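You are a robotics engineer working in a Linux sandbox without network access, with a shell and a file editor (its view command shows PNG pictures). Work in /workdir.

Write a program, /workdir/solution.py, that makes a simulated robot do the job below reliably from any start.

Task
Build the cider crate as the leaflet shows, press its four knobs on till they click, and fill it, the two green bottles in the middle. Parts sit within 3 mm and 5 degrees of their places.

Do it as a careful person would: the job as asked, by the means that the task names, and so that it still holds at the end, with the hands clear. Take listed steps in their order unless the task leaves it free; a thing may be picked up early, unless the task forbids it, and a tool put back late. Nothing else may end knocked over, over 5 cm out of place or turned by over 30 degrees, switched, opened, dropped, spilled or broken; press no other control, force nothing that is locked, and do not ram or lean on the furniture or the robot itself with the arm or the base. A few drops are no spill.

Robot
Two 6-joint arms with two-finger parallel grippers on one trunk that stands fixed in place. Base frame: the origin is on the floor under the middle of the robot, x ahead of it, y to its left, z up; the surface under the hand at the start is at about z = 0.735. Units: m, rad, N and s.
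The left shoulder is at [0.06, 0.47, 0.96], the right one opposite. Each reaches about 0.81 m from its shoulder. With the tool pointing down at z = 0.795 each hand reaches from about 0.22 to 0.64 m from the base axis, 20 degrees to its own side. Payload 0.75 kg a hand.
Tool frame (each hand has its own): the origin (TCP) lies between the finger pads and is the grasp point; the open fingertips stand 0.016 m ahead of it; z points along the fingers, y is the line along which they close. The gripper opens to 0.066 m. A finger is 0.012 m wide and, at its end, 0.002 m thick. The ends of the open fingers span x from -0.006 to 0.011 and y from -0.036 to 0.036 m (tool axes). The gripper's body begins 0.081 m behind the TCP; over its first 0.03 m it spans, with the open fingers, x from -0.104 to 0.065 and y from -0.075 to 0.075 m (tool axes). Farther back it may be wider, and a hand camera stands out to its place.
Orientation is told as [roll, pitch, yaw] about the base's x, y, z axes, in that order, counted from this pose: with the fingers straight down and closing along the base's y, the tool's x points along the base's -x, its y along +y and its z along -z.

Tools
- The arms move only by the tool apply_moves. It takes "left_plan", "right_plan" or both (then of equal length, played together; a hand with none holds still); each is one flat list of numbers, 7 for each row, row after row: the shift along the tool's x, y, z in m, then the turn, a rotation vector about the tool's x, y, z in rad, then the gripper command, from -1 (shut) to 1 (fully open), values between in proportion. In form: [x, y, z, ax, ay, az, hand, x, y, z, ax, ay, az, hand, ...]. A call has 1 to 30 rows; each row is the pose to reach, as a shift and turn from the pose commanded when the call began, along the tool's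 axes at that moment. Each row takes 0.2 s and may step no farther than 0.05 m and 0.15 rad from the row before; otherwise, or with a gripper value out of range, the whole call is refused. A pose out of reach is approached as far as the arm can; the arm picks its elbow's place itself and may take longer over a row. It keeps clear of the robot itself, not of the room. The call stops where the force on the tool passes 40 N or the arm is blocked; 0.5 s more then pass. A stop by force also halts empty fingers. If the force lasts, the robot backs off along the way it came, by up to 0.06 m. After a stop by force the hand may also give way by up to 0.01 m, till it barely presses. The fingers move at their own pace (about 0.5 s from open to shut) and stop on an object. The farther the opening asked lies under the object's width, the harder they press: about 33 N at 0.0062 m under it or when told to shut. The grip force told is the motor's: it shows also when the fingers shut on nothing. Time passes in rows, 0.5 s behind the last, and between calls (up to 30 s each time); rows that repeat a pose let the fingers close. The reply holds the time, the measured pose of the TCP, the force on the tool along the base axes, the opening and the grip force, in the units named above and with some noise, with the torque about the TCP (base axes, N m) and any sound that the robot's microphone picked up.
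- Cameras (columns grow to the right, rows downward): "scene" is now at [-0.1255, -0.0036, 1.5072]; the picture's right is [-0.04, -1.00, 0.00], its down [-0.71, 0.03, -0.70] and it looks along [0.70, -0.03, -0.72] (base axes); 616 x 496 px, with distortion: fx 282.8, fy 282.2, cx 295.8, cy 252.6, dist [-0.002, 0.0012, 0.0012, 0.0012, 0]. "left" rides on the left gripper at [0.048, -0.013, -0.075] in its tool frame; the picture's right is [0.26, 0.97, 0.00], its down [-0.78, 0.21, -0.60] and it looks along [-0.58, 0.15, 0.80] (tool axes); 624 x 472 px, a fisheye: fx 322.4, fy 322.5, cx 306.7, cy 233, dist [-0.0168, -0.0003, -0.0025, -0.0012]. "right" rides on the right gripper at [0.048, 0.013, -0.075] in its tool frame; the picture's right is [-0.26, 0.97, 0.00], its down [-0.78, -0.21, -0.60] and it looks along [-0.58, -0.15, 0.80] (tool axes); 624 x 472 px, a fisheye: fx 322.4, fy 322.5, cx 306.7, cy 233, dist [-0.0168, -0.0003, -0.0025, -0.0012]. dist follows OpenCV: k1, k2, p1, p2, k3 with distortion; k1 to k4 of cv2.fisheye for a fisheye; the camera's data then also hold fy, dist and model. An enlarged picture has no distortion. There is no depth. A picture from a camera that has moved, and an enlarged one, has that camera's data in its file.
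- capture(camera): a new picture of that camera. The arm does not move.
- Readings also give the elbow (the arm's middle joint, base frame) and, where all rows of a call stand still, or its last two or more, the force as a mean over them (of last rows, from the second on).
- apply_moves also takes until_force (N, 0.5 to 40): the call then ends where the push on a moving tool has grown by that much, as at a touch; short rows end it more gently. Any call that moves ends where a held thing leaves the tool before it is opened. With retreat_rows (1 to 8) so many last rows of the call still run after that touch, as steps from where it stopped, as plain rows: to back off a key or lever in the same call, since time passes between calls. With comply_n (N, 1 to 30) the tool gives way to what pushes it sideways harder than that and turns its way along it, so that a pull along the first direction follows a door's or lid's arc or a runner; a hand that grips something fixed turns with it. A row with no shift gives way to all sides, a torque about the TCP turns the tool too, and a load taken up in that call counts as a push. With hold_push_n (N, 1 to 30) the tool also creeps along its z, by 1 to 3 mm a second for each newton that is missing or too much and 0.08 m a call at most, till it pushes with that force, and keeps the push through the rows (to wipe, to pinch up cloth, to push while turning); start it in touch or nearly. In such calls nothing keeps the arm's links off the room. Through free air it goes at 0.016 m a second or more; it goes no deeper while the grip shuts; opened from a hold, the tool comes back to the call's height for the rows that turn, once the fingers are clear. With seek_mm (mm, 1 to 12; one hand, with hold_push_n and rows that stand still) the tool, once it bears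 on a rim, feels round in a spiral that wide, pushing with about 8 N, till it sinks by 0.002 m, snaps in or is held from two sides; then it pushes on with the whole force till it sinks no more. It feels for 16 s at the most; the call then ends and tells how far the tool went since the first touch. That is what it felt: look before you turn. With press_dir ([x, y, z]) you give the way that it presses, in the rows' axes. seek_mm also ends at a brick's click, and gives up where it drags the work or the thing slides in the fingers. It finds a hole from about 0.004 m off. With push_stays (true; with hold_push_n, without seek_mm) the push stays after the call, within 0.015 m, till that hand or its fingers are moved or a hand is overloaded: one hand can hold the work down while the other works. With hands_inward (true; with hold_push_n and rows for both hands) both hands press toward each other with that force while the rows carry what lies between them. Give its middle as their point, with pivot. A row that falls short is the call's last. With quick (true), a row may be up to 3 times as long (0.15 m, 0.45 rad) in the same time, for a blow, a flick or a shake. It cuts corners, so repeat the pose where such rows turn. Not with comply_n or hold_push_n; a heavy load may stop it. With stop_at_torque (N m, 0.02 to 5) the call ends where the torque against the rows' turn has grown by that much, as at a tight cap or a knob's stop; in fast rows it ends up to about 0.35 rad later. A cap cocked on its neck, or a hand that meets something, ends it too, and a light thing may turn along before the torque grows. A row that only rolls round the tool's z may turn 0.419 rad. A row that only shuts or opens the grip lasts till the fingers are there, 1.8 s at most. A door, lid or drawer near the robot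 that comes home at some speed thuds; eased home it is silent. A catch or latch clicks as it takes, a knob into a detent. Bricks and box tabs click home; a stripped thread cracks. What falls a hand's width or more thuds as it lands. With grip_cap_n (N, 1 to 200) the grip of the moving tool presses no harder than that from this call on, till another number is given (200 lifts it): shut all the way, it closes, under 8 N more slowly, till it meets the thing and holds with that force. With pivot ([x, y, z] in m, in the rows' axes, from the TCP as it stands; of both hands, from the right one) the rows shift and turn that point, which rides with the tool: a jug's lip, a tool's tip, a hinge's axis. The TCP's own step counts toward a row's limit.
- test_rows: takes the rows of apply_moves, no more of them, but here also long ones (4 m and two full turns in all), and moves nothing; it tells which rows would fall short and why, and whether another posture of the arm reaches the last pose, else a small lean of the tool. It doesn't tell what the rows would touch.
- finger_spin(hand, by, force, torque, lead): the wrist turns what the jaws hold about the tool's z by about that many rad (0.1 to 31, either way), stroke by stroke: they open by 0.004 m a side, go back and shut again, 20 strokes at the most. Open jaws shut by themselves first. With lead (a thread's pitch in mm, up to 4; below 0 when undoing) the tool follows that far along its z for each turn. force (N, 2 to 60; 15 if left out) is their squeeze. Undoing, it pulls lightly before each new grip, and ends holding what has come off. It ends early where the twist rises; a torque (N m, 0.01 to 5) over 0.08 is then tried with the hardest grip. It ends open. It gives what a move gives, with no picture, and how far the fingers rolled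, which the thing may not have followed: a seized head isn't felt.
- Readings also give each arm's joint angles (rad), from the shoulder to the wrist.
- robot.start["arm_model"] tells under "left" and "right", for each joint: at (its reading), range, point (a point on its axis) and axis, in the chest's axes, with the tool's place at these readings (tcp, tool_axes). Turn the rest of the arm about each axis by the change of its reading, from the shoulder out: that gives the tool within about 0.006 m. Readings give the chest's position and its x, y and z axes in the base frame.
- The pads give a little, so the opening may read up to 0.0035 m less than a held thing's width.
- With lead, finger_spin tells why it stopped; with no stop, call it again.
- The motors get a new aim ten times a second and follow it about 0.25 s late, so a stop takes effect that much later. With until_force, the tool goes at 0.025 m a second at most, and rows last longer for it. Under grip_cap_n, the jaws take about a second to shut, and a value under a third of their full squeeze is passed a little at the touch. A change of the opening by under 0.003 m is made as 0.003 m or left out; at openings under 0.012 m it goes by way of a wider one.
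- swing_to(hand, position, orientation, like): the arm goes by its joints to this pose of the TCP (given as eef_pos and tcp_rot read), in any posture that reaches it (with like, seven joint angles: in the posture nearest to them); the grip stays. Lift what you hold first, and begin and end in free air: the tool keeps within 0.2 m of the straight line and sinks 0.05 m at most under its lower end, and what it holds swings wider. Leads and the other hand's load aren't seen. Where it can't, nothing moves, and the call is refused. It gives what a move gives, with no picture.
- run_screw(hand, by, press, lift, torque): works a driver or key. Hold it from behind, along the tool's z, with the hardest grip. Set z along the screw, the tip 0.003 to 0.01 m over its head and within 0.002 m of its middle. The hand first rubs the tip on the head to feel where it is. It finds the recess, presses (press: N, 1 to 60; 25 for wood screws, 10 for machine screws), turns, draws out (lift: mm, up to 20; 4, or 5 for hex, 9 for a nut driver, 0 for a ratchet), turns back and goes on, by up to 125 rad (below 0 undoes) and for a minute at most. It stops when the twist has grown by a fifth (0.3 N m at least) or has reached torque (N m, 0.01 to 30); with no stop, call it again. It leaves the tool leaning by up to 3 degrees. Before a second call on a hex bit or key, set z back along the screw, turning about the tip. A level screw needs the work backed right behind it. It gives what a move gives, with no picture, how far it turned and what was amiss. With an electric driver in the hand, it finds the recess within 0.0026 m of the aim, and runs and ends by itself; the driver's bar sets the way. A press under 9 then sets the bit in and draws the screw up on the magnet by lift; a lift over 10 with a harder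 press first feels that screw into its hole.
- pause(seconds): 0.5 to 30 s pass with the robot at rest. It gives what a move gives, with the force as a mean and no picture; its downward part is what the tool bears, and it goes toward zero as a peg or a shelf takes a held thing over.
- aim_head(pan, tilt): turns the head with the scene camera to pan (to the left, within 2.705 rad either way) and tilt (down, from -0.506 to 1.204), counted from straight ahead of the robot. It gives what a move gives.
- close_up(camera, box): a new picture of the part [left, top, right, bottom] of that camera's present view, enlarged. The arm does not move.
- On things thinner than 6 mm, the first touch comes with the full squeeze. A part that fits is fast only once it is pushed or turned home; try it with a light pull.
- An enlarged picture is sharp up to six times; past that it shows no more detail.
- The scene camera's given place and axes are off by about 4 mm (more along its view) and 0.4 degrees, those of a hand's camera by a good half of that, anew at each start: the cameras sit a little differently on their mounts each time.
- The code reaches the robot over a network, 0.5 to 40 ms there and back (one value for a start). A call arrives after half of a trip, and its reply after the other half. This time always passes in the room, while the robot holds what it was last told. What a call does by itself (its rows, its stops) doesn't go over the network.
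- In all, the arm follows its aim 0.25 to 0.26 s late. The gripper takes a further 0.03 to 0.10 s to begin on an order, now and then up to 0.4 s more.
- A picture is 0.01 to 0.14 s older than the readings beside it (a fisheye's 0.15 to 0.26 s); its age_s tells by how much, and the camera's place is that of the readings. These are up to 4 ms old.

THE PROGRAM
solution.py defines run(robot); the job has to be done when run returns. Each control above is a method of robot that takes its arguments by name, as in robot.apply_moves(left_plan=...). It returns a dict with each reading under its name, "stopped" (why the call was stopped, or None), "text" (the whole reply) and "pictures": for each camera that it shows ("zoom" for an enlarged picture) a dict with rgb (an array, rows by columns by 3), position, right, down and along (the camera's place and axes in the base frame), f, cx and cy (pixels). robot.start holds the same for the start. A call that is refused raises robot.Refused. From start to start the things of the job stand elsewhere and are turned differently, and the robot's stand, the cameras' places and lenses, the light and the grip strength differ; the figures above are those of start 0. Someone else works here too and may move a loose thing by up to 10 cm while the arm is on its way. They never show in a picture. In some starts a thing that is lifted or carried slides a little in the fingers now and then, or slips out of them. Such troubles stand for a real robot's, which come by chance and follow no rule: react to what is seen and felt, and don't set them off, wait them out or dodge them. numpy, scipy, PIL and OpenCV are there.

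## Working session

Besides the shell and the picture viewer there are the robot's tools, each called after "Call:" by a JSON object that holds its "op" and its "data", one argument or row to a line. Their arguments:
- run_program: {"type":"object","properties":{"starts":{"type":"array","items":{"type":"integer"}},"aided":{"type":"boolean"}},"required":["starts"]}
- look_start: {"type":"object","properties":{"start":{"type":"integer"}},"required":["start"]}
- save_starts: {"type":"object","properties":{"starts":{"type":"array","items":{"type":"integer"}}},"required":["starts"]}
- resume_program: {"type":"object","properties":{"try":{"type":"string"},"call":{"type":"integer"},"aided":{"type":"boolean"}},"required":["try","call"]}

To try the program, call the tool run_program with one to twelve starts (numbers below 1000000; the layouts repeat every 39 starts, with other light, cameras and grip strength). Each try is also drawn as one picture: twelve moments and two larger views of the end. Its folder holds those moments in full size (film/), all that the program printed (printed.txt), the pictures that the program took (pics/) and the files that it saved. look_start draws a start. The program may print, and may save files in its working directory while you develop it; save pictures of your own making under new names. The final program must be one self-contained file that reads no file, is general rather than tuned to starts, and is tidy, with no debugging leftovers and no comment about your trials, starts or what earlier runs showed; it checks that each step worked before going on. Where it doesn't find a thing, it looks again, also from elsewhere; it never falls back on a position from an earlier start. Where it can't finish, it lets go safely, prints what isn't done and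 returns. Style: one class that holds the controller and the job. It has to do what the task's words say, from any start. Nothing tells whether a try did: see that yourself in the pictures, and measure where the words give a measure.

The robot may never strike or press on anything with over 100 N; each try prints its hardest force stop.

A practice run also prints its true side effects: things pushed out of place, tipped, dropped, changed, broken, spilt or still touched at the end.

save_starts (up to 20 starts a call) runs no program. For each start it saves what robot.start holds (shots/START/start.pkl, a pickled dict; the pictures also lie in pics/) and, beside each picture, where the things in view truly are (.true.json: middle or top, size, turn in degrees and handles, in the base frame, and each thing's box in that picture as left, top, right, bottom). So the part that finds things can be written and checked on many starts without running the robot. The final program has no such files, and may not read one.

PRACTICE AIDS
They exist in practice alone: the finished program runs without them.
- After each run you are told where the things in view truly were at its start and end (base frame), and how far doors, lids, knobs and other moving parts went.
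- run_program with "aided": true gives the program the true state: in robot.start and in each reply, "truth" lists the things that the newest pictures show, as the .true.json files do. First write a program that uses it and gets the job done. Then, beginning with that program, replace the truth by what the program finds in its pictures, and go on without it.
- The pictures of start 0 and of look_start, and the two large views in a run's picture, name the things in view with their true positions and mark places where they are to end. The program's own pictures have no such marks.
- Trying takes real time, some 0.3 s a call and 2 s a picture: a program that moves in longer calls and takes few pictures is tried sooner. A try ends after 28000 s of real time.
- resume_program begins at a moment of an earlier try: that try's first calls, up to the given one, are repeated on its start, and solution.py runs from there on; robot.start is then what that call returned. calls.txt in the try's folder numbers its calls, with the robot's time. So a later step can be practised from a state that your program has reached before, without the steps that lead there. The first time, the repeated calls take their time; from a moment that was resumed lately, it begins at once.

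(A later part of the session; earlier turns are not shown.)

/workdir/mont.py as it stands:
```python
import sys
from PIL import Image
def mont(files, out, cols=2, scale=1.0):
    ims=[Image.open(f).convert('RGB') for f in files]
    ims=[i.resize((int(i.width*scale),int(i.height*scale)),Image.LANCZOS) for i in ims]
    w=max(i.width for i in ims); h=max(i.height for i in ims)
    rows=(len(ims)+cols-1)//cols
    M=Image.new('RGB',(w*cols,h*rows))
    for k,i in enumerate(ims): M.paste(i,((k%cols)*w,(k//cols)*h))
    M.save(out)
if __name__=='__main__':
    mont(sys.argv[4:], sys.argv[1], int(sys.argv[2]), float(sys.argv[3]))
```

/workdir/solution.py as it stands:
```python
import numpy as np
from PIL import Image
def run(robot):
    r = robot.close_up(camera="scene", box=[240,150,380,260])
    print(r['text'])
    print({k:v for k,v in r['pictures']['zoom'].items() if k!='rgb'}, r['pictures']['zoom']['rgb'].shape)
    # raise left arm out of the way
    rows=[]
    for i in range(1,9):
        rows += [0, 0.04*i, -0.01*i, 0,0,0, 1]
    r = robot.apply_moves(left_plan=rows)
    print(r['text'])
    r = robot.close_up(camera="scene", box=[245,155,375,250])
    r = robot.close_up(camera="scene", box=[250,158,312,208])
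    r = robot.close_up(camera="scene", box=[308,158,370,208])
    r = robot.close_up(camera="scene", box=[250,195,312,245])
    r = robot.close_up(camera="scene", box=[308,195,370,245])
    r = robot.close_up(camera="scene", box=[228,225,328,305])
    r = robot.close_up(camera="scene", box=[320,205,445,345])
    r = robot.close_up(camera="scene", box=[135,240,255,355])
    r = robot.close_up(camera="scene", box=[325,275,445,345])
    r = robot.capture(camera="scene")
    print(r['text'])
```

View /workdir/v/all0.png

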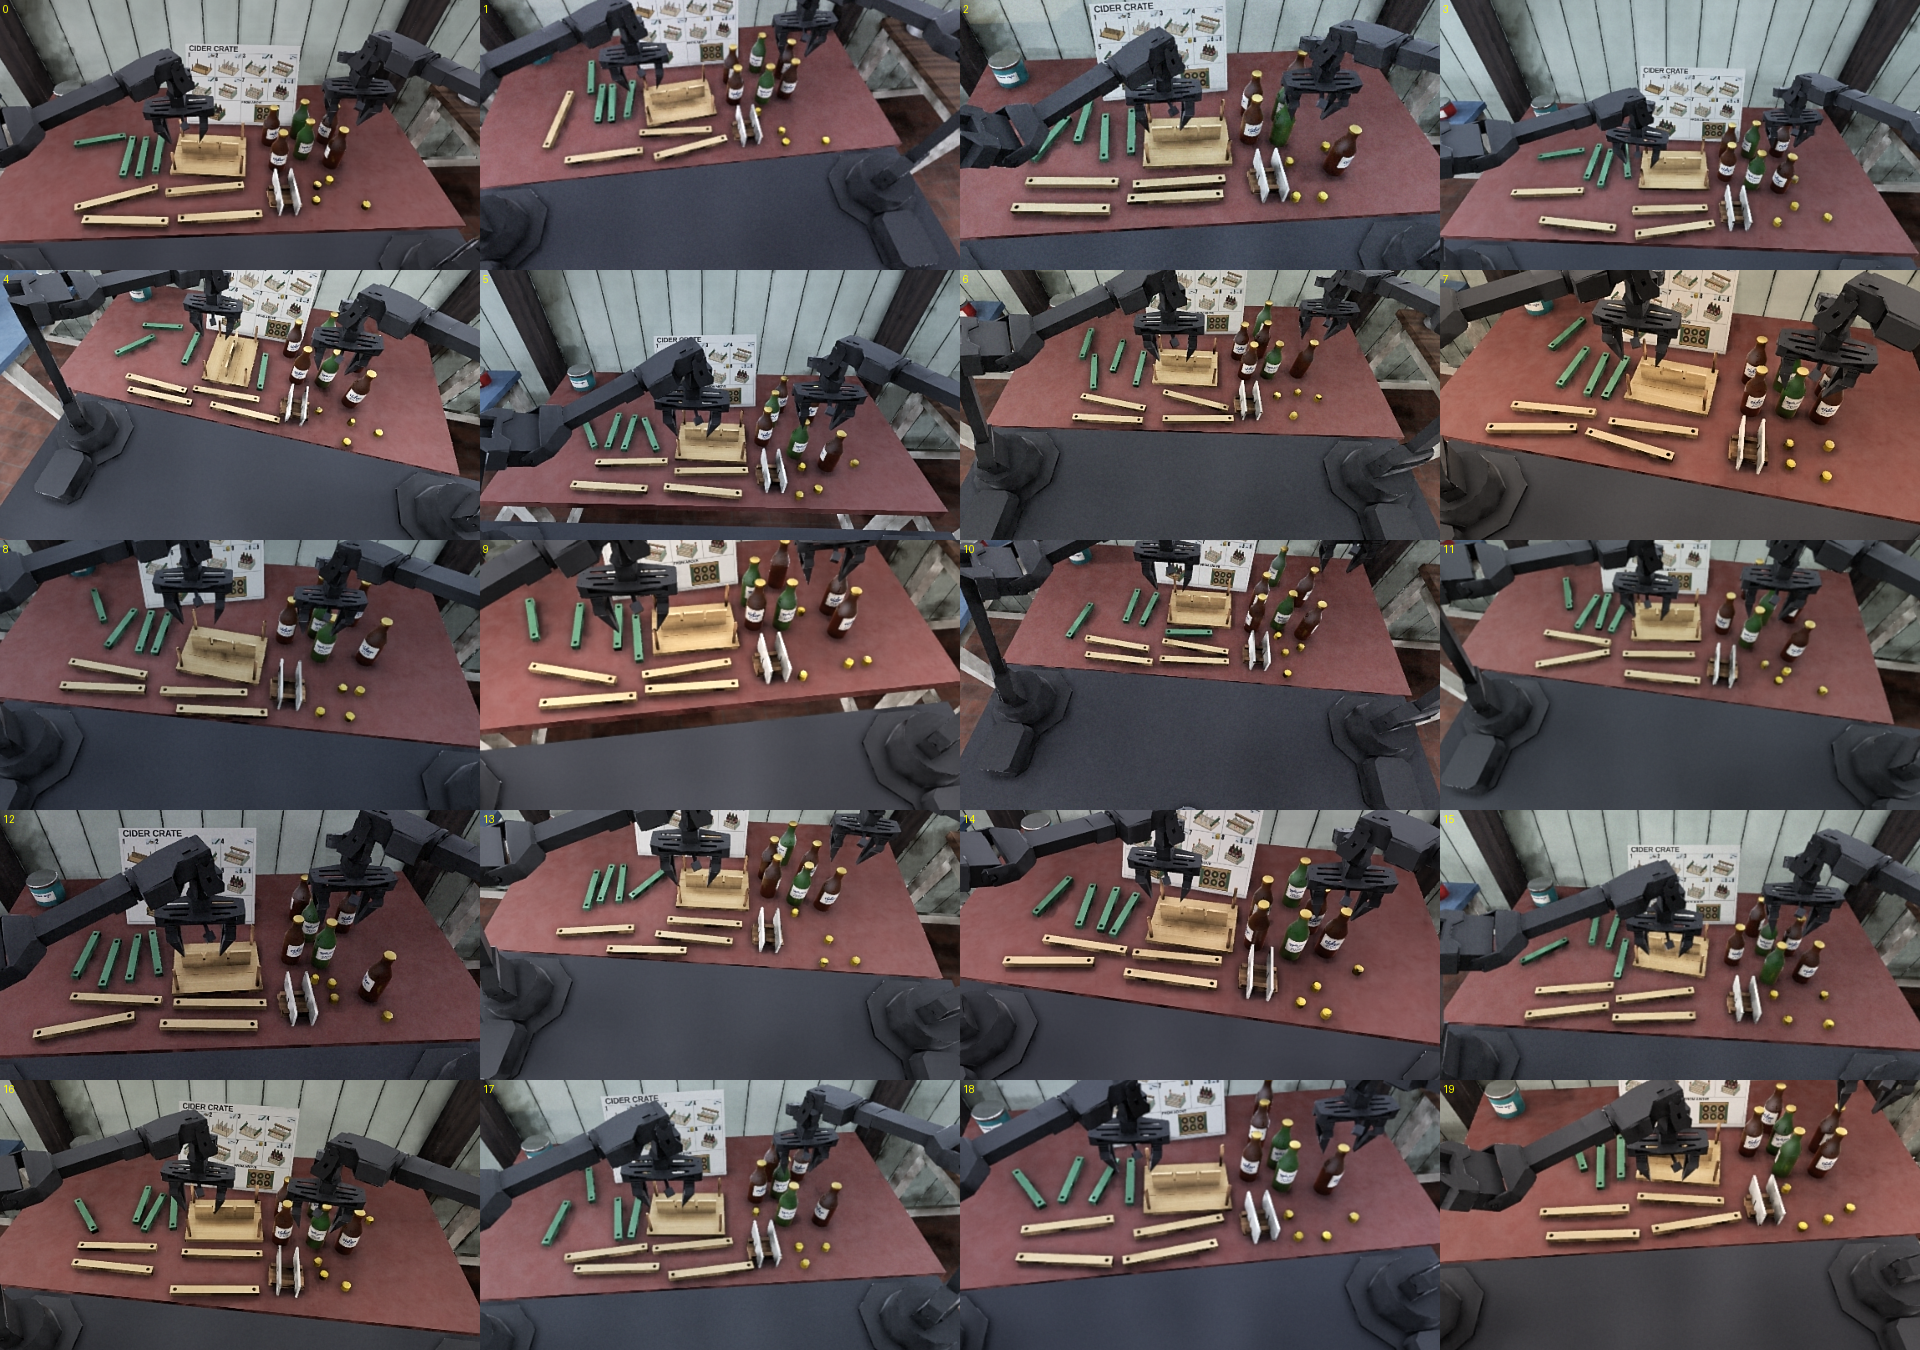

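View /workdir/v/all1.png

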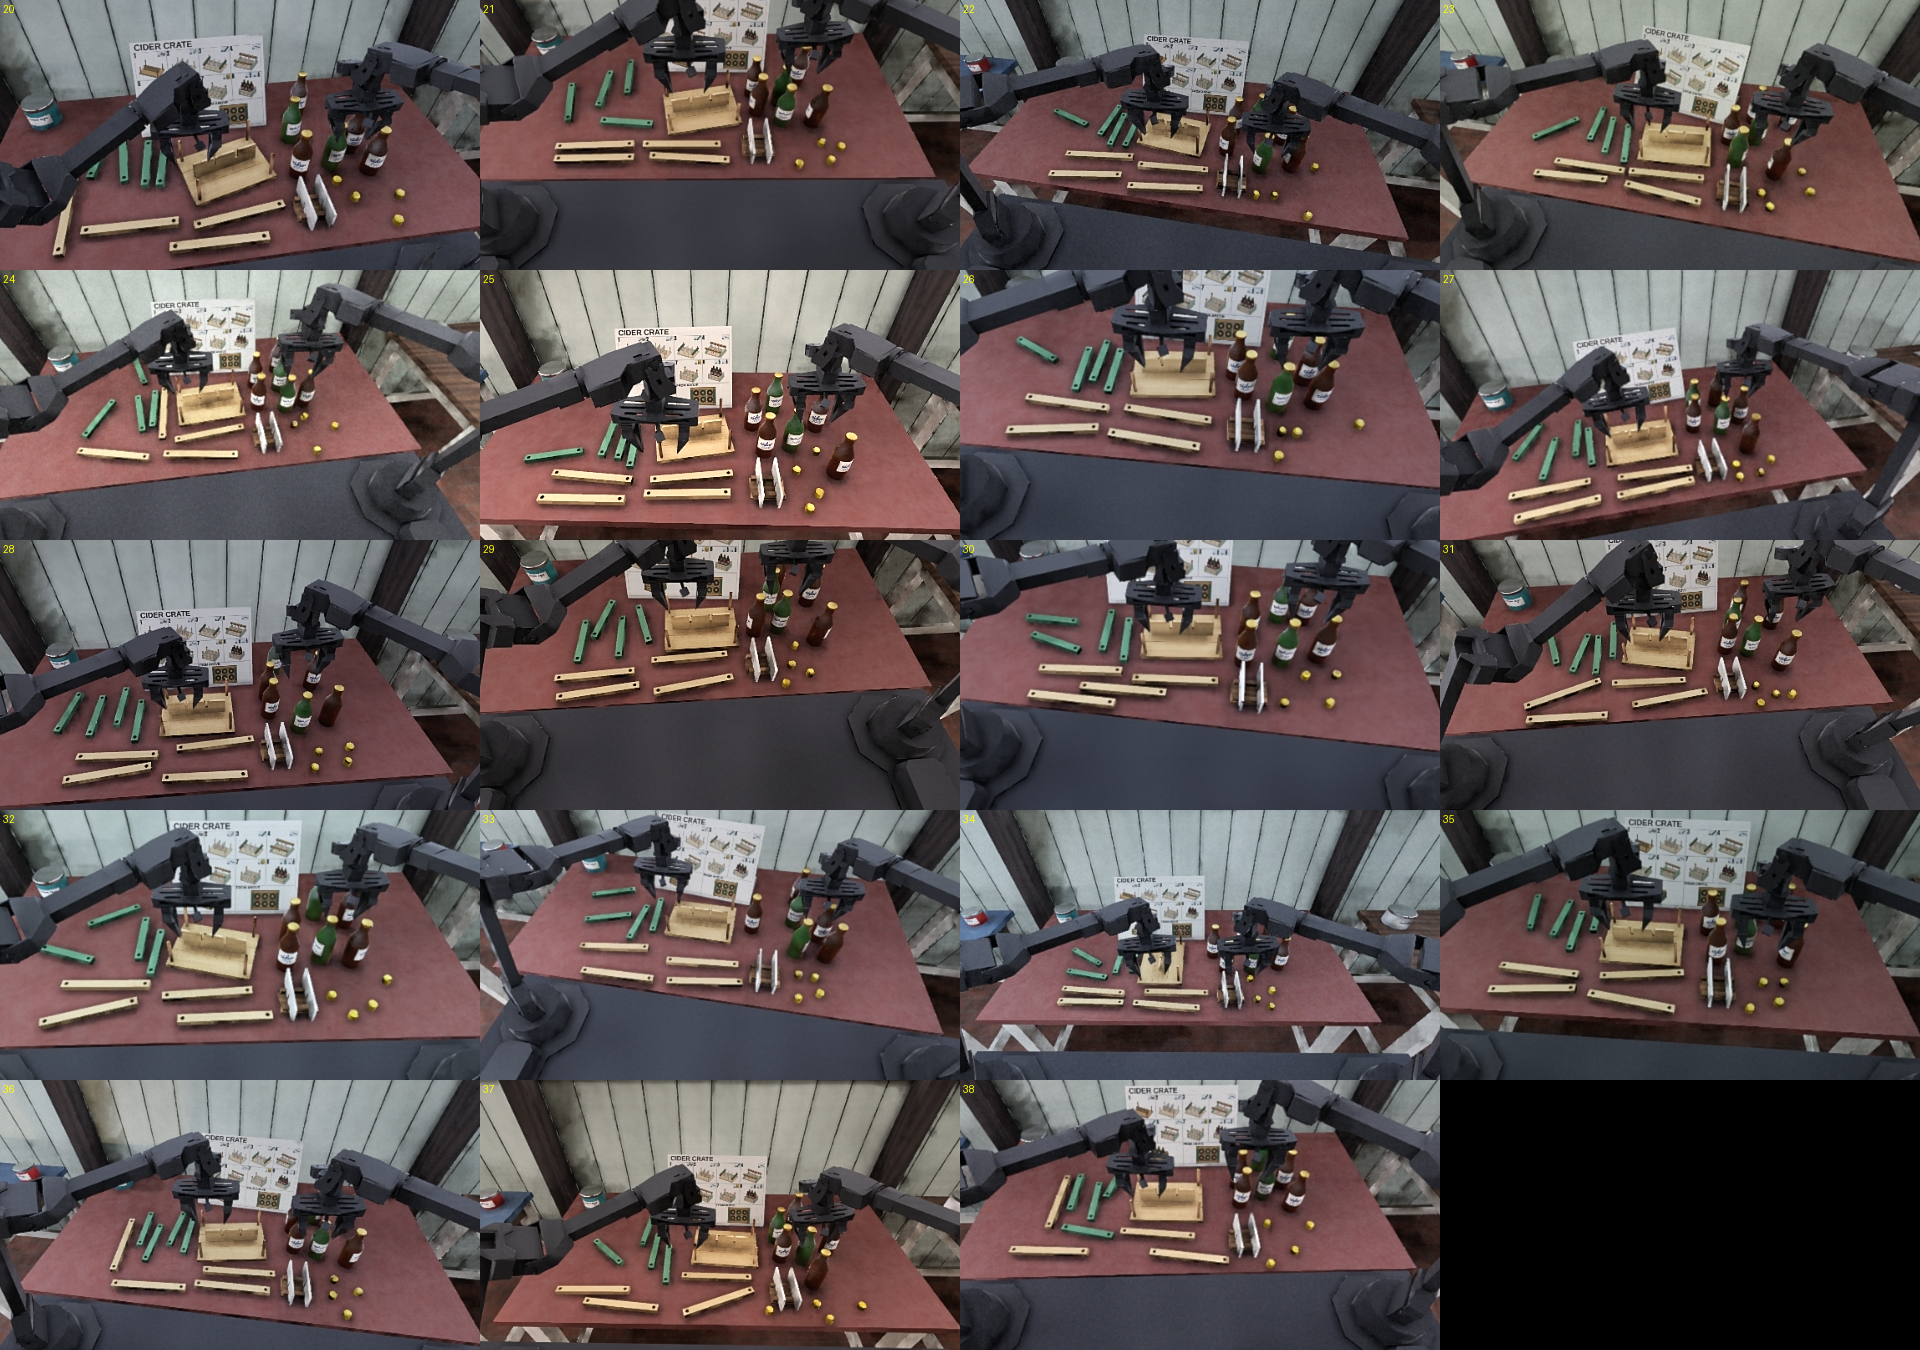

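```bash
cd /workdir; python3 - <<'EOF'
import json, pickle, numpy as np, collections
R=collections.defaultdict(list)
for s in range(39):
    T={}
    for c in ['scene','left','right']:
        for t in json.load(open(f'shots/{s}/pics/000_{c}.true.json'))['things']:
            T[(t['name'],tuple(t['centre']))]=t
    d=pickle.load(open(f'shots/{s}/start.pkl','rb'))
    cr=[t for t in T.values() if t['name']=='crate floor']
    dv=[t for t in T.values() if t['name']=='cross divider']
    p=d['pictures']['scene']
    print(s, cr[0]['centre'] if cr else None, cr[0]['yaw'] if cr else None, cr[0]['foot_top_z'][0] if cr else None, [(t['centre'][:2],t['yaw']) for t in dv], p['position'].round(2), p['f'], d['head pan, tilt'], len(T))
    for t in T.values(): R[t['name']].append(t['centre']+t['size'])
for k,v in R.items():
    v=np.array(v); print(k,len(v),v.min(0),v.max(0))
EOF
```

```text
0 [0.517, 0.026, 0.785] -96.0 0.735 [([0.34, -0.18], 0.0), ([0.34, -0.23], 0.0)] [-0.13 -0.    1.51] 282.8 [-0.044, 0.798] 16
1 [0.498, 0.023, 0.785] 96.0 0.735 [([0.34, -0.18], 0.0), ([0.34, -0.23], 0.0)] [-0.14 -0.01  1.49] 260.1 [-0.12, 0.99] 16
2 [0.491, -0.045, 0.785] -91.0 0.735 [([0.34, -0.23], 0.0), ([0.34, -0.28], 0.0)] [-0.13 -0.    1.5 ] 331.8 [-0.061, 0.86] 16
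3 [0.513, -0.001, 0.785] -89.0 0.735 [([0.34, -0.18], 0.0), ([0.34, -0.23], 0.0)] [-0.12  0.    1.51] 260.4 [0.037, 0.74] 16
4 [0.514, 0.166, 0.785] -179.0 0.735 [([0.34, -0.08], 0.0), ([0.34, -0.13], 0.0)] [-0.14  0.02  1.49] 245.9 [0.239, 1.021] 16
5 [0.532, -0.004, 0.785] -92.0 0.735 [([0.39, -0.18], 0.0), ([0.39, -0.23], 0.0)] [-0.12  0.    1.51] 267.7 [0.021, 0.73] 16
6 [0.511, 0.026, 0.785] -92.0 0.735 [([0.34, -0.18], 0.0), ([0.34, -0.23], 0.0)] [-0.14  0.    1.49] 243.2 [0.028, 1.004] 16
7 [0.527, 0.132, 0.785] -94.0 0.735 [([0.34, -0.08], 0.0), ([0.34, -0.13], 0.0)] [-0.13  0.01  1.5 ] 333.1 [0.195, 0.909] 16
8 [0.45, 0.094, 0.785] -96.0 0.735 [([0.34, -0.08], 0.0), ([0.34, -0.13], 0.0)] [-0.14  0.01  1.49] 305.1 [0.12, 0.967] 16
9 [0.55, -0.05, 0.785] -90.0 0.735 [([0.39, -0.23], 0.0), ([0.39, -0.28], 0.0)] [-0.14 -0.01  1.49] 331.4 [-0.12, 0.963] 16
10 [0.547, 0.016, 0.785] -90.0 0.735 [([0.34, -0.18], 0.0), ([0.34, -0.23], 0.0)] [-0.14  0.01  1.49] 239.8 [0.091, 1.087] 16
11 [0.523, 0.112, 0.785] -83.0 0.735 [([0.34, -0.08], 0.0), ([0.34, -0.13], 0.0)] [-0.14  0.01  1.49] 261.7 [0.141, 1.035] 16
12 [0.475, 0.01, 0.785] -89.0 0.735 [([0.34, -0.18], 0.0), ([0.34, -0.23], 0.0)] [-0.13 -0.    1.5 ] 331.0 [-0.035, 0.834] 16
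13 [0.524, 0.03, 0.785] -89.0 0.735 [([0.34, -0.13], 0.0), ([0.34, -0.18], 0.0)] [-0.14  0.    1.49] 272.3 [0.065, 1.033] 16
14 [0.503, 0.091, 0.785] -91.0 0.735 [([0.34, -0.08], 0.0), ([0.34, -0.13], 0.0)] [-0.13  0.01  1.5 ] 330.5 [0.152, 0.932] 16
15 [0.54, 0.028, 0.785] -97.0 0.735 [([0.34, -0.18], 0.0), ([0.34, -0.23], 0.0)] [-0.13  0.    1.51] 278.2 [0.061, 0.808] 16
16 [0.538, 0.098, 0.785] -84.0 0.735 [([0.34, -0.08], 0.0), ([0.34, -0.13], 0.0)] [-0.13  0.01  1.51] 300.4 [0.108, 0.824] 16
17 [0.495, 0.029, 0.785] -94.0 0.735 [([0.34, -0.18], 0.0), ([0.34, -0.23], 0.0)] [-0.13 -0.    1.5 ] 290.4 [-0.061, 0.878] 16
18 [0.487, -0.068, 0.785] -93.0 0.735 [([0.34, -0.23], 0.0), ([0.34, -0.28], 0.0)] [-0.13 -0.01  1.49] 329.7 [-0.103, 0.955] 16
19 [0.531, -0.084, 0.785] -100.0 0.735 [([0.34, -0.28], 0.0), ([0.34, -0.33], 0.0)] [-0.14 -0.    1.49] 312.6 [-0.07, 1.004] 16
20 [0.51, -0.09, 0.785] -74.0 0.735 [([0.34, -0.28], 0.0), ([0.34, -0.33], 0.0)] [-0.12 -0.01  1.51] 331.2 [-0.15, 0.766] 16
21 [0.494, 0.028, 0.785] 101.0 0.735 [([0.34, -0.13], 0.0), ([0.34, -0.18], 0.0)] [-0.13 -0.    1.49] 279.5 [-0.003, 0.963] 16
22 [0.574, 0.175, 0.785] -97.0 0.735 [([0.39, -0.03], 0.0), ([0.39, -0.08], 0.0)] [-0.13  0.01  1.51] 267.3 [0.161, 0.813] 16
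23 [0.507, 0.105, 0.785] -86.0 0.735 [([0.34, -0.08], 0.0), ([0.34, -0.13], 0.0)] [-0.13  0.02  1.5 ] 272.3 [0.188, 0.831] 16
24 [0.522, -0.015, 0.785] -86.0 0.735 [([0.34, -0.18], 0.0), ([0.34, -0.23], 0.0)] [-0.13 -0.01  1.5 ] 254.0 [-0.126, 0.871] 16
25 [0.586, 0.073, 0.785] -79.0 0.735 [([0.39, -0.13], 0.0), ([0.39, -0.18], 0.0)] [-0.12  0.    1.51] 305.9 [0.019, 0.724] 16
26 [0.527, 0.115, 0.785] -85.0 0.735 [([0.34, -0.08], 0.0), ([0.34, -0.13], 0.0)] [-0.13  0.01  1.5 ] 323.3 [0.098, 0.935] 16
27 [0.536, -0.029, 0.785] -89.0 0.735 [([0.39, -0.23], 0.0), ([0.39, -0.28], 0.0)] [-0.12 -0.01  1.51] 269.4 [-0.176, 0.728] 16
28 [0.506, 0.044, 0.785] -90.0 0.735 [([0.34, -0.18], 0.0), ([0.34, -0.23], 0.0)] [-0.12 -0.01  1.51] 276.4 [-0.086, 0.737] 16
29 [0.504, -0.018, 0.785] -89.0 0.735 [([0.34, -0.18], 0.0), ([0.34, -0.23], 0.0)] [-0.14 -0.    1.49] 277.9 [-0.068, 1.025] 16
30 [0.53, 0.11, 0.785] -84.0 0.735 [([0.34, -0.08], 0.0), ([0.34, -0.13], 0.0)] [-0.13  0.01  1.5 ] 311.8 [0.115, 0.953] 16
31 [0.514, -0.031, 0.785] -102.0 0.735 [([0.34, -0.23], 0.0), ([0.34, -0.28], 0.0)] [-0.13 -0.01  1.49] 268.8 [-0.079, 0.956] 16
32 [0.528, 0.022, 0.785] -104.0 0.735 [([0.34, -0.18], 0.0), ([0.34, -0.23], 0.0)] [-0.13 -0.    1.5 ] 325.4 [-0.024, 0.84] 16
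33 [0.548, 0.145, 0.785] -91.0 0.735 [([0.34, -0.08], 0.0), ([0.34, -0.13], 0.0)] [-0.13  0.01  1.5 ] 262.3 [0.161, 0.909] 16
34 [0.614, 0.122, 0.785] -1.0 0.735 [([0.44, -0.13], 0.0), ([0.44, -0.18], 0.0)] [-0.12  0.    1.51] 240.4 [0.007, 0.731] 16
35 [0.552, 0.129, 0.785] -92.0 0.735 [([0.39, -0.08], 0.0), ([0.39, -0.13], 0.0)] [-0.13  0.01  1.5 ] 313.7 [0.073, 0.838] 16
36 [0.511, 0.08, 0.785] -82.0 0.735 [([0.34, -0.13], 0.0), ([0.34, -0.18], 0.0)] [-0.12  0.01  1.51] 255.2 [0.129, 0.768] 16
37 [0.596, -0.061, 0.785] 86.0 0.735 [([0.39, -0.23], 0.0), ([0.39, -0.28], 0.0)] [-0.12  0.    1.52] 262.2 [0.016, 0.689] 16
38 [0.513, 0.047, 0.785] -92.0 0.735 [([0.34, -0.18], 0.0), ([0.34, -0.23], 0.0)] [-0.13 -0.    1.5 ] 270.3 [-0.023, 0.911] 16
crate floor 39 [ 0.45  -0.09   0.785  0.25   0.18   0.1  ] [0.614 0.175 0.785 0.25  0.18  0.1  ]
short slat 156 [0.383 0.034 0.744 0.178 0.022 0.018] [0.744 0.619 0.744 0.178 0.022 0.018]
long slat 156 [ 0.25  -0.111  0.744  0.246  0.022  0.018] [0.525 0.487 0.744 0.246 0.022 0.018]
cross divider 78 [ 0.34  -0.33   0.773  0.128  0.006  0.06 ] [ 0.44  -0.03   0.773  0.128  0.006  0.06 ]
stubby cider bottle 117 [ 0.369 -0.513  0.82   0.057  0.056  0.17 ] [ 0.776 -0.03   0.82   0.057  0.056  0.17 ]
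stubby apple juice bottle 78 [ 0.425 -0.407  0.82   0.057  0.056  0.17 ] [ 0.755 -0.108  0.82   0.057  0.056  0.17 ]
```

```bash
cd /workdir
python3 - <<'EOF'
import json, numpy as np
for s in range(39):
    T={}
    for c in ['scene','left','right']:
        for t in json.load(open(f'shots/{s}/pics/000_{c}.true.json'))['things']:
            T[(t['name'],tuple(t['centre']))]=t
    L=np.array([.06,.47]);R=np.array([.06,-.47])
    def d(t,S): return np.linalg.norm(np.array(t['centre'][:2])-S)
    b=[t for t in T.values() if 'bottle' in t['name']]
    fb=max(b,key=lambda t:d(t,R))
    print(s,'bottle R max %.2f (L %.2f)'%(d(fb,R),d(fb,L)),'short L',sorted(round(float(d(t,L)),2) for t in T.values() if t['name']=='short slat'),'long L',sorted(round(float(d(t,L)),2) for t in T.values() if t['name']=='long slat'), 'crate L %.2f R %.2f'%tuple(d([t for t in T.values() if t['name']=='crate floor'][0],S) for S in (L,R)))
EOF
```

```text
0 bottle R max 0.59 (L 0.84) short L [0.49, 0.5, 0.54, 0.54] long L [0.29, 0.33, 0.52, 0.53] crate L 0.64 R 0.67
1 bottle R max 0.60 (L 0.96) short L [0.49, 0.5, 0.54, 0.61] long L [0.3, 0.41, 0.52, 0.53] crate L 0.63 R 0.66
2 bottle R max 0.58 (L 0.90) short L [0.48, 0.54, 0.57, 0.59] long L [0.29, 0.37, 0.53, 0.57] crate L 0.67 R 0.61
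3 bottle R max 0.60 (L 0.86) short L [0.5, 0.51, 0.51, 0.57] long L [0.28, 0.33, 0.52, 0.54] crate L 0.65 R 0.65
4 bottle R max 0.69 (L 0.76) short L [0.45, 0.49, 0.57, 0.61] long L [0.23, 0.27, 0.43, 0.46] crate L 0.55 R 0.78
5 bottle R max 0.69 (L 1.00) short L [0.5, 0.53, 0.53, 0.55] long L [0.31, 0.42, 0.52, 0.58] crate L 0.67 R 0.66
6 bottle R max 0.68 (L 1.00) short L [0.42, 0.51, 0.53, 0.57] long L [0.27, 0.33, 0.54, 0.56] crate L 0.63 R 0.67
7 bottle R max 0.65 (L 0.78) short L [0.48, 0.48, 0.49, 0.63] long L [0.24, 0.31, 0.35, 0.43] crate L 0.58 R 0.76
8 bottle R max 0.66 (L 0.88) short L [0.46, 0.47, 0.48, 0.56] long L [0.23, 0.3, 0.42, 0.44] crate L 0.54 R 0.69
9 bottle R max 0.68 (L 1.05) short L [0.57, 0.58, 0.59, 0.6] long L [0.35, 0.4, 0.57, 0.59] crate L 0.71 R 0.65
10 bottle R max 0.69 (L 1.01) short L [0.38, 0.51, 0.53, 0.55] long L [0.28, 0.32, 0.51, 0.54] crate L 0.67 R 0.69
11 bottle R max 0.71 (L 0.93) short L [0.47, 0.49, 0.5, 0.55] long L [0.26, 0.34, 0.44, 0.47] crate L 0.59 R 0.74
12 bottle R max 0.65 (L 0.96) short L [0.47, 0.48, 0.51, 0.55] long L [0.27, 0.36, 0.49, 0.55] crate L 0.62 R 0.63
13 bottle R max 0.68 (L 0.94) short L [0.43, 0.46, 0.48, 0.52] long L [0.27, 0.32, 0.46, 0.52] crate L 0.64 R 0.68
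14 bottle R max 0.64 (L 0.89) short L [0.47, 0.47, 0.48, 0.49] long L [0.25, 0.33, 0.42, 0.47] crate L 0.58 R 0.71
15 bottle R max 0.63 (L 0.96) short L [0.46, 0.51, 0.61, 0.61] long L [0.26, 0.33, 0.46, 0.49] crate L 0.65 R 0.69
16 bottle R max 0.64 (L 0.77) short L [0.46, 0.5, 0.52, 0.54] long L [0.26, 0.33, 0.43, 0.51] crate L 0.61 R 0.74
17 bottle R max 0.63 (L 0.96) short L [0.42, 0.48, 0.51, 0.6] long L [0.33, 0.35, 0.55, 0.55] crate L 0.62 R 0.66
18 bottle R max 0.72 (L 1.10) short L [0.48, 0.53, 0.56, 0.6] long L [0.3, 0.38, 0.52, 0.58] crate L 0.69 R 0.59
19 bottle R max 0.60 (L 1.05) short L [0.51, 0.56, 0.58, 0.62] long L [0.37, 0.4, 0.63, 0.63] crate L 0.73 R 0.61
20 bottle R max 0.68 (L 1.08) short L [0.58, 0.58, 0.6, 0.62] long L [0.38, 0.41, 0.56, 0.64] crate L 0.72 R 0.59
21 bottle R max 0.60 (L 0.81) short L [0.42, 0.47, 0.54, 0.62] long L [0.26, 0.3, 0.47, 0.48] crate L 0.62 R 0.66
22 bottle R max 0.71 (L 0.77) short L [0.5, 0.52, 0.54, 0.55] long L [0.27, 0.36, 0.41, 0.47] crate L 0.59 R 0.82
23 bottle R max 0.69 (L 0.90) short L [0.45, 0.46, 0.46, 0.49] long L [0.25, 0.31, 0.43, 0.47] crate L 0.58 R 0.73
24 bottle R max 0.60 (L 0.87) short L [0.44, 0.49, 0.53, 0.71] long L [0.31, 0.5, 0.53, 0.57] crate L 0.67 R 0.65
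25 bottle R max 0.72 (L 0.96) short L [0.44, 0.52, 0.53, 0.54] long L [0.3, 0.37, 0.5, 0.54] crate L 0.66 R 0.76
26 bottle R max 0.64 (L 0.90) short L [0.46, 0.49, 0.51, 0.53] long L [0.24, 0.33, 0.4, 0.47] crate L 0.59 R 0.75
27 bottle R max 0.65 (L 1.05) short L [0.49, 0.56, 0.58, 0.6] long L [0.35, 0.39, 0.6, 0.63] crate L 0.69 R 0.65
28 bottle R max 0.69 (L 0.99) short L [0.47, 0.49, 0.49, 0.52] long L [0.29, 0.35, 0.5, 0.58] crate L 0.62 R 0.68
29 bottle R max 0.65 (L 1.00) short L [0.42, 0.47, 0.53, 0.56] long L [0.27, 0.31, 0.51, 0.55] crate L 0.66 R 0.63
30 bottle R max 0.65 (L 0.89) short L [0.39, 0.47, 0.48, 0.5] long L [0.22, 0.31, 0.33, 0.47] crate L 0.59 R 0.75
31 bottle R max 0.62 (L 1.02) short L [0.5, 0.5, 0.52, 0.6] long L [0.28, 0.33, 0.55, 0.57] crate L 0.68 R 0.63
32 bottle R max 0.64 (L 1.00) short L [0.46, 0.54, 0.56, 0.64] long L [0.28, 0.37, 0.53, 0.53] crate L 0.65 R 0.68
33 bottle R max 0.70 (L 0.95) short L [0.45, 0.45, 0.51, 0.59] long L [0.22, 0.31, 0.44, 0.47] crate L 0.59 R 0.79
34 bottle R max 0.73 (L 1.00) short L [0.48, 0.58, 0.59, 0.62] long L [0.35, 0.4, 0.5, 0.57] crate L 0.65 R 0.81
35 bottle R max 0.68 (L 0.79) short L [0.54, 0.59, 0.61, 0.64] long L [0.29, 0.36, 0.43, 0.5] crate L 0.60 R 0.78
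36 bottle R max 0.64 (L 0.94) short L [0.42, 0.48, 0.51, 0.52] long L [0.27, 0.39, 0.49, 0.53] crate L 0.60 R 0.71
37 bottle R max 0.69 (L 1.07) short L [0.51, 0.55, 0.57, 0.66] long L [0.33, 0.34, 0.58, 0.63] crate L 0.75 R 0.67
38 bottle R max 0.65 (L 1.01) short L [0.36, 0.49, 0.51, 0.6] long L [0.26, 0.47, 0.5, 0.54] crate L 0.62 R 0.69
```

```bash
cd /workdir; mkdir -p dev; cat > dev/base.py <<'EOF'
import numpy as np, pickle, time
from scipy.spatial.transform import Rotation as Rot
DOWN=np.diag([-1.,1.,-1.])
def rv(v): return Rot.from_rotvec(v).as_matrix()
def lg(R): return Rot.from_matrix(R).as_rotvec()
def rpy2R(a): return Rot.from_euler('xyz',a).as_matrix()@DOWN
def R2rpy(R): return Rot.from_matrix(R@DOWN).as_euler('xyz')
def T_(R,p):
    T=np.eye(4);T[:3,:3]=R;T[:3,3]=p;return T
L1=np.hypot(.3,.06);L2=.3;L3=.1997;A1=np.arctan2(.06,.3)
def Rz(a): return rv([0,0,a])
def Ry(a): return rv([0,a,0])
def Rx(a): return rv([a,0,0])
def fk(side,q):
    s=1 if side=='right' else -1
    q=np.array(q,float)
    if len(q)==7: q=q[[0,1,3,4,5,6]]
    S=np.array([.06,-s*.47,.9599])
    R=Rz(s*q[0]); e=S+R@Ry(q[1]+A1)@[0,0,L1]
    R=R@Ry(q[1]+q[2]); w=e+R@[0,0,L2]
    R=R@Rz(s*q[3])@Ry(q[4])@Rz(s*q[5])
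    return T_(R,w+R@[0,0,L3])
def ik(side,T):
    s=1 if side=='right' else -1
    S=np.array([.06,-s*.47,.9599]); R=T[:3,:3]
    w=T[:3,3]-L3*R[:,2]-S
    a=np.arctan2(w[1],w[0]); r=np.hypot(w[0],w[1]); d=np.hypot(r,w[2])
    if d>L1+L2: return None
    el=np.arccos((d*d-L1*L1-L2*L2)/(2*L1*L2))
    q2=np.arctan2(r,w[2])-np.arctan2(L2*np.sin(el),L1+L2*np.cos(el))-A1
    q3=el+A1
    M=(Rz(a)@Ry(q2+q3)).T@R
    q5=np.arccos(np.clip(M[2,2],-1,1)); q4=np.arctan2(M[1,2],M[0,2]); q6=np.arctan2(M[2,1],-M[2,0])
    return np.array([s*a,q2,q3,s*q4,q5,s*q6])
class Dev:
    def __init__(s,robot):
        s.r=robot; s.last=robot.start; s.log=[]
        s.cmd={h:s.meas(h) for h in('left','right')}; s.g={'left':1,'right':1}
    def meas(s,h): return T_(rpy2R(s.last[h+'_tcp_rot']),s.last[h+'_eef_pos'])
    def q(s,h): return np.array(s.last[h+'_joint angles'])[[0,1,3,4,5,6]]
    def rec(s,tag,r,**k):
        d={a:b for a,b in r.items()}; d.update(tag=tag,cmd={h:c.copy() for h,c in s.cmd.items()},**k); s.log.append(d)
    def go(s,h,T,g=None,step=.04,rstep=.12,hold=0,tag='',**kw):
        if g is not None: s.g[h]=g
        D=np.linalg.inv(s.cmd[h])@T; w=lg(D[:3,:3]); p=D[:3,3]
        n=max(1,int(np.ceil(max(np.linalg.norm(p)/step,np.linalg.norm(w)/rstep))))
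        if n+hold>30:
            s.go(h,s.cmd[h]@T_(rv(w/2),p/2),g,step,rstep,0,tag,**kw); return s.go(h,T,g,step,rstep,hold,tag,**kw)
        rows=[]
        for i in list(range(1,n+1))+[n]*hold: rows+=[*map(float,p*i/n),*map(float,w*i/n),float(s.g[h])]
        s.last=s.r.apply_moves(**{h+'_plan':rows},**kw); s.cmd[h]=T.copy(); s.rec(tag,s.last,hand=h)
        if s.last['stopped']: print(tag,'STOPPED',s.last['stopped'])
        return s.last
    def cap(s,c,tag=''):
        r=s.r.capture(camera=c); s.rec(tag,r,state={k:v for k,v in s.last.items() if k!='pictures'}); return r['pictures'][c]
    def zoom(s,c,box,tag=''):
        r=s.r.close_up(camera=c,box=[int(b) for b in box]); s.rec(tag,r,cam=c,state={k:v for k,v in s.last.items() if k!='pictures'}); return r['pictures']['zoom']
    def save(s,n='log.pkl'): pickle.dump(s.log,open(n,'wb'))
def pose(x,y,z,yaw=0,lean=0,az=0):
    "lean: fingers point outward toward azimuth az"
    return T_(rv(lean*np.array([np.sin(az),-np.cos(az),0]))@Rz(yaw)@DOWN,[x,y,z])
EOF
python3 - <<'EOF'
import sys; sys.path.insert(0,'/workdir/dev')
from base import *
d=pickle.load(open('/workdir/shots/0/start.pkl','rb'))
for h in('left','right'):
    T=fk(h,d['arm_model'][h]['at']); print(T.round(4), d[h+'_eef_pos'], d[h+'_tcp_rot'], R2rpy(T[:3,:3]), ik(h,T), d[h+'_joint angles'])
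    print(d['arm_model'][h]['tool_axes'])
EOF
cat > dev/e1.py <<'EOF'
def run(robot):
    import os
    print(os.getcwd(), os.listdir('.'), os.path.exists('/workdir/dev/base.py'))
    d=Dev(robot); np.set_printoptions(precision=4,suppress=True,linewidth=200)
    def rep(h,tag):
        M=d.meas(h);C=d.cmd[h]; qc=ik(h,C); 
        print(tag,'dp',((M[:3,3]-C[:3,3])*1e3).round(1),'dr',np.degrees(lg(M[:3,:3]@C[:3,:3].T)).round(2),'dq',((ik(h,M)-qc)*1e3).round(1),'F',d.last[h+'_contact_force'])
    t=time.time()
    h='left'
    T=pose(.4,.15,.95); d.go(h,T); rep(h,'a')
    for ax in range(3):
        for sg in (1,-1,-1,1):
            for k in range(3):
                T=T.copy(); T[ax,3]+=sg*.002; d.go(h,T); rep(h,f'{ax} {sg}')
    print(time.time()-t)
    r=robot.pause(seconds=2); d.last=r; rep(h,'pause')
    print(robot.test_rows(left_plan=[-.3,0,0,0,0,0,1])['text'])
    d.save()
EOF
cat dev/base.py dev/e1.py > solution.py
```

```text
[[-0.9999  0.0054 -0.0106  0.343 ]
 [ 0.0052  0.9999  0.013   0.0804]
 [ 0.0106  0.013  -0.9999  1.0253]
 [ 0.      0.      0.      1.    ]] [0.3428, 0.0809, 1.0255] [0.012, 0.011, -0.005] [ 0.01299015  0.01062181 -0.00523169] [9.42300e-01 4.54660e-01 1.04318e+00 8.70000e-04 1.66051e+00 9.37070e-01] [0.942, 0.456, 0.0, 1.044, 0.002, 1.66, 0.937]
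[[-0.9999, 0.0044, 0.0098], [0.0045, 0.9999, 0.0129], [-0.0098, 0.013, -0.9999]]
[[-0.9999 -0.0024 -0.0118  0.368 ]
 [-0.0023  1.     -0.0071 -0.3149]
 [ 0.0119 -0.0071 -0.9999  1.0466]
 [ 0.      0.      0.      1.    ]] [0.3676, -0.3153, 1.0468] [-0.007, 0.011, 0.002] [-0.00711754  0.01185471  0.00227572] [ 4.67050e-01 -3.99700e-02  1.66330e+00 -1.05000e-03  1.53205e+00
  4.64780e-01] [0.468, -0.04, 0.0, 1.663, -0.002, 1.532, 0.464]
[[-0.9999, -0.0014, 0.011], [-0.0015, 1.0, -0.0071], [-0.011, -0.0071, -0.9999]]
```

Call:
{"op": "run_program", "data": {
  "starts": [0]
}}

```text
start 0: the program ran to its end; ended at 29 s after 39 calls; force stops 0; side effects: none; picture: runs/004_start0/film.png
truly, at the start (base frame, m): crate floor middle [0.517, 0.026, 0.785], turned -96.0 degrees; short slat middle [0.532, 0.208, 0.744], turned 0.0 degrees; long slat middle [0.273, 0.27, 0.744], turned -93.0 degrees; short slat middle [0.516, 0.261, 0.744], turned 1.0 degrees; long slat middle [0.351, 0.31, 0.744], turned 105.0 degrees; short slat middle [0.52, 0.312, 0.744], turned 0.0 degrees; long slat middle [0.277, -0.005, 0.744], turned -88.0 degrees; short slat middle [0.598, 0.43, 0.744], turned -78.0 degrees; long slat middle [0.374, 0.042, 0.744], turned -86.0 degrees; cross divider middle [0.34, -0.18, 0.773], turned 0.0 degrees; cross divider middle [0.34, -0.23, 0.773], turned 0.0 degrees; stubby cider bottle middle [0.464, -0.202, 0.82], turned -102.0 degrees; stubby apple juice bottle middle [0.511, -0.296, 0.82], turned -77.0 degrees; stubby cider bottle middle [0.471, -0.39, 0.82], turned 147.0 degrees; stubby cider bottle middle [0.58, -0.191, 0.82], turned -66.0 degrees; stubby apple juice bottle middle [0.608, -0.301, 0.82], turned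 98.0 degrees
truly, at the end (base frame, m): crate floor middle [0.517, 0.026, 0.785], turned -96.0 degrees; short slat middle [0.532, 0.208, 0.744], turned 0.0 degrees; long slat middle [0.273, 0.27, 0.744], turned -93.0 degrees; short slat middle [0.516, 0.261, 0.744], turned 1.0 degrees; long slat middle [0.351, 0.31, 0.744], turned 105.0 degrees; short slat middle [0.52, 0.312, 0.744], turned 0.0 degrees; long slat middle [0.277, -0.005, 0.744], turned -88.0 degrees; short slat middle [0.598, 0.43, 0.744], turned -78.0 degrees; long slat middle [0.374, 0.042, 0.744], turned -86.0 degrees; cross divider middle [0.34, -0.18, 0.773], turned 0.0 degrees; cross divider middle [0.34, -0.23, 0.773], turned 0.0 degrees; stubby cider bottle middle [0.464, -0.202, 0.82], turned -102.0 degrees; stubby apple juice bottle middle [0.511, -0.296, 0.82], turned -77.0 degrees; stubby cider bottle middle [0.471, -0.39, 0.82], turned 147.0 degrees; stubby cider bottle middle [0.58, -0.191, 0.82], turned -66.0 degrees; stubby apple juice bottle middle [0.608, -0.301, 0.82], turned 98.0 degrees
, 1.2]
1 1 dp [ 1.2 -2.1 -3.8] dr [0.29 0.4  0.11] dq [  1.1  16.7 -13.5   1.1   5.3   2.8] F [10.6, -9.6, 1.4]
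1 -1 dp [ 1.2  0.  -3.8] dr [0.29 0.4  0.11] dq [-2.2 11.8 -5.7  1.1  2.5 -0.5] F [6.5, -5.5, -1.1]
1 -1 dp [ 0.6  1.3 -3.6] dr [ 0.29  0.4  -0.  ] dq [-3.4  7.1  1.1  1.1  0.4 -3.7] F [0.9, -0.9, -1.8]
1 -1 dp [-0.2  1.9 -3.2] dr [ 0.17  0.29 -0.  ] dq [-3.2  1.3  8.8  1.3 -4.4 -3.5] F [-5.3, 5.8, -4.3]
1 -1 dp [0.1 1.3 0. ] dr [0. 0. 0.] dq [-2.2 -2.8  4.5  0.  -1.7 -2.2] F [-7.9, 7.5, -3.4]
1 -1 dp [-0.1  1.9  1.4] dr [-0.11 -0.11 -0.  ] dq [-2.8 -7.8  7.7  0.1 -2.7 -2.8] F [-9.2, 8.7, -2.2]
1 -1 dp [0.5 1.2 2.3] dr [-0.34 -0.23 -0.  ] dq [-3.2 -8.2  5.3  1.6 -4.1 -3.6] F [-10.1, 10.1, -2.9]
1 1 dp [ 0.5 -0.8  2.3] dr [-0.34 -0.23 -0.  ] dq [-0.2 -3.3 -2.5  1.6 -1.2 -0.5] F [1.2, -1.8, 1.9]
1 1 dp [ 0.  -2.2  1.4] dr [-0.23 -0.11 -0.  ] dq [ 2.8  1.3 -6.9  1.5  1.4  2.4] F [6.1, -7.2, 3.4]
1 1 dp [ 0.8 -2.4 -0.2] dr [0.   0.   0.11] dq [  2.6   7.9 -11.9   0.    4.    4.6] F [7.2, -6.9, 2.2]
2 1 dp [ 0.6 -2.1 -2.6] dr [-0.    0.11  0.11] dq [ 1.8  9.4 -6.1  1.4 -1.8  3.5] F [5.2, -3.9, -1.4]
2 1 dp [-0.2 -1.  -4.5] dr [0.17 0.29 0.11] dq [ 1.3  9.   0.9  1.3 -4.3  3. ] F [1.1, -1.6, -3.1]
2 1 dp [-1.  -0.4 -6.3] dr [0.4  0.46 0.11] dq [ 1.9 10.2  5.2  0.4 -4.8  3.8] F [-0.2, 0.0, -4.8]
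2 -1 dp [-0.9 -0.6 -4.1] dr [0.4  0.46 0.11] dq [ 2.1  9.5 -1.1  0.4  2.2  4. ] F [3.6, -2.1, -0.7]
2 -1 dp [-0.1 -1.2 -2.1] dr [0.23 0.23 0.11] dq [ 2.1  8.  -5.7 -0.2  3.3  4.1] F [4.7, -4.3, 0.8]
2 -1 dp [-0.1 -1.4 -1.2] dr [-0.    0.11  0.11] dq [ 1.7  5.  -3.8  1.4  0.3  3.4] F [8.3, -7.6, 2.0]
2 -1 dp [ 0.3 -1.8  0.3] dr [-0.11 -0.    0.11] dq [ 1.7  3.9 -7.2  1.5  1.9  3.4] F [6.0, -6.0, 3.3]
2 -1 dp [ 0.6 -1.8  1.5] dr [-0.11 -0.11  0.11] dq [ 1.9  2.7 -9.4  0.1  3.9  3.9] F [5.3, -5.5, 3.2]
2 -1 dp [-0.3 -1.1  0.3] dr [-0.11 -0.    0.11] dq [ 1.5  0.7 -2.1  1.5  0.   3.2] F [8.3, -6.6, 2.5]
2 1 dp [-0.4 -1.1 -1.7] dr [-0.11 -0.    0.11] dq [ 1.7  2.   2.7  1.5 -6.   3.3] F [2.3, -3.7, -1.2]
2 1 dp [-0.6 -0.8 -3.7] dr [-0.    0.11  0.11] dq [ 1.5  4.2  5.9  1.4 -8.7  3.2] F [1.8, -1.9, -2.1]
2 1 dp [-1.6  0.  -5.7] dr [0.23 0.29 0.11] dq [  2.1   4.7  11.9   0.6 -10.3   4. ] F [1.7, -0.7, -3.2]
15.205216884613037
pause dp [-1.6 -0.1 -5.2] dr [0.23 0.29 0.11] dq [ 2.3  4.6 10.5  0.6 -8.7  4.1] F [1.3, -1.1, -2.4]
left hand would fall short: row 1 (row 1: the arm is stretched; short by 0.161 m and 0.0 rad; no clear posture reaches the last pose from here)
```

```bash
cd /workdir; ls runs/004_start0; head -20 runs/004_start0/printed.txt
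```

```text
calls.txt
film
film.png
log.pkl
pics
printed.txt
solution.py
/workdir/runs/004_start0 ['.link', 'solution.py', 'printed.txt', 'pics'] True
a dp [-0.3 -0.1 -8.2] dr [0.51 0.57 0.28] dq [ 0.4 15.1  4.   0.4 -5.6  5.3] F [13.5, -12.0, 0.3]
0 1 dp [-2.4 -0.1 -8.4] dr [0.52 0.57 0.11] dq [ 3.5  9.9 12.9  0.3 -9.3  5.4] F [5.3, -4.6, -3.3]
0 1 dp [-3.6  0.9 -8. ] dr [0.52 0.57 0.11] dq [  3.7   4.1  20.7   0.3 -11.4   5.6] F [-2.9, 2.5, -5.2]
0 1 dp [-3.   0.9 -5.2] dr [0.17 0.29 0.11] dq [  2.4  -2.   20.9   1.2 -13.2   4.1] F [-4.9, 4.7, -5.0]
0 -1 dp [-1.  1. -5.] dr [0.17 0.29 0.11] dq [-0.6  2.8 12.6  1.2 -9.7  1.1] F [1.0, -0.5, -2.9]
0 -1 dp [ 0.5  0.5 -4.9] dr [ 0.17  0.29 -0.  ] dq [-2.   7.7  4.4  1.2 -6.4 -2.3] F [4.9, -4.6, -1.3]
0 -1 dp [ 2.  -0.1 -5. ] dr [ 0.29  0.29 -0.  ] dq [-2.7 13.9 -5.2 -0.2 -1.7 -2.6] F [11.3, -10.6, 0.7]
0 -1 dp [ 1.7  0.1 -6.5] dr [ 0.52  0.57 -0.  ] dq [-2.8 18.3 -6.9  0.3  2.1 -2.9] F [13.5, -11.7, 1.7]
0 -1 dp [ 1.6  0.3 -6.2] dr [ 0.52  0.46 -0.  ] dq [-2.4 16.3 -4.7 -1.1  0.4 -2.2] F [12.7, -11.1, 0.9]
0 -1 dp [ 1.7 -0.4 -5.8] dr [ 0.52  0.57 -0.  ] dq [ -2.1  18.9 -10.1   0.4   4.7  -2.2] F [11.7, -10.2, 1.4]
0 1 dp [-0.4 -0.4 -5.9] dr [ 0.52  0.57 -0.  ] dq [ 1.  13.7 -1.6  0.4  1.3  0.9] F [5.5, -5.6, -3.1]
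0 1 dp [-2.  -0.6 -5.3] dr [ 0.4   0.46 -0.  ] dq [ 3.7  7.8  5.7  0.5 -2.9  3.6] F [-3.7, 4.1, -5.3]
0 1 dp [-1.8 -0.7 -3. ] dr [0.23 0.23 0.11] dq [ 3.8  3.3  5.  -0.1 -2.6  5.8] F [-6.1, 5.0, -5.2]
1 1 dp [-0.9 -1.6 -3.2] dr [0.23 0.29 0.11] dq [ 3.6  8.3 -2.3  0.5  0.4  5.5] F [-1.0, 1.2, -3.4]
1 1 dp [ 0.3 -2.4 -2.9] dr [0.23 0.29 0.11] dq [  3.1  13.  -10.7   0.5   4.1   5. ] F [7.3, -8.0, 1.2]
1 1 dp [ 1.2 -2.1 -3.8] dr [0.29 0.4  0.11] dq [  1.1  16.7 -13.5   1.1   5.3   2.8] F [10.6, -9.6, 1.4]
1 -1 dp [ 1.2  0.  -3.8] dr [0.29 0.4  0.11] dq [-2.2 11.8 -5.7  1.1  2.5 -0.5] F [6.5, -5.5, -1.1]
1 -1 dp [ 0.6  1.3 -3.6] dr [ 0.29  0.4  -0.  ] dq [-3.4  7.1  1.1  1.1  0.4 -3.7] F [0.9, -0.9, -1.8]
1 -1 dp [-0.2  1.9 -3.2] dr [ 0.17  0.29 -0.  ] dq [-3.2  1.3  8.8  1.3 -4.4 -3.5] F [-5.3, 5.8, -4.3]
```

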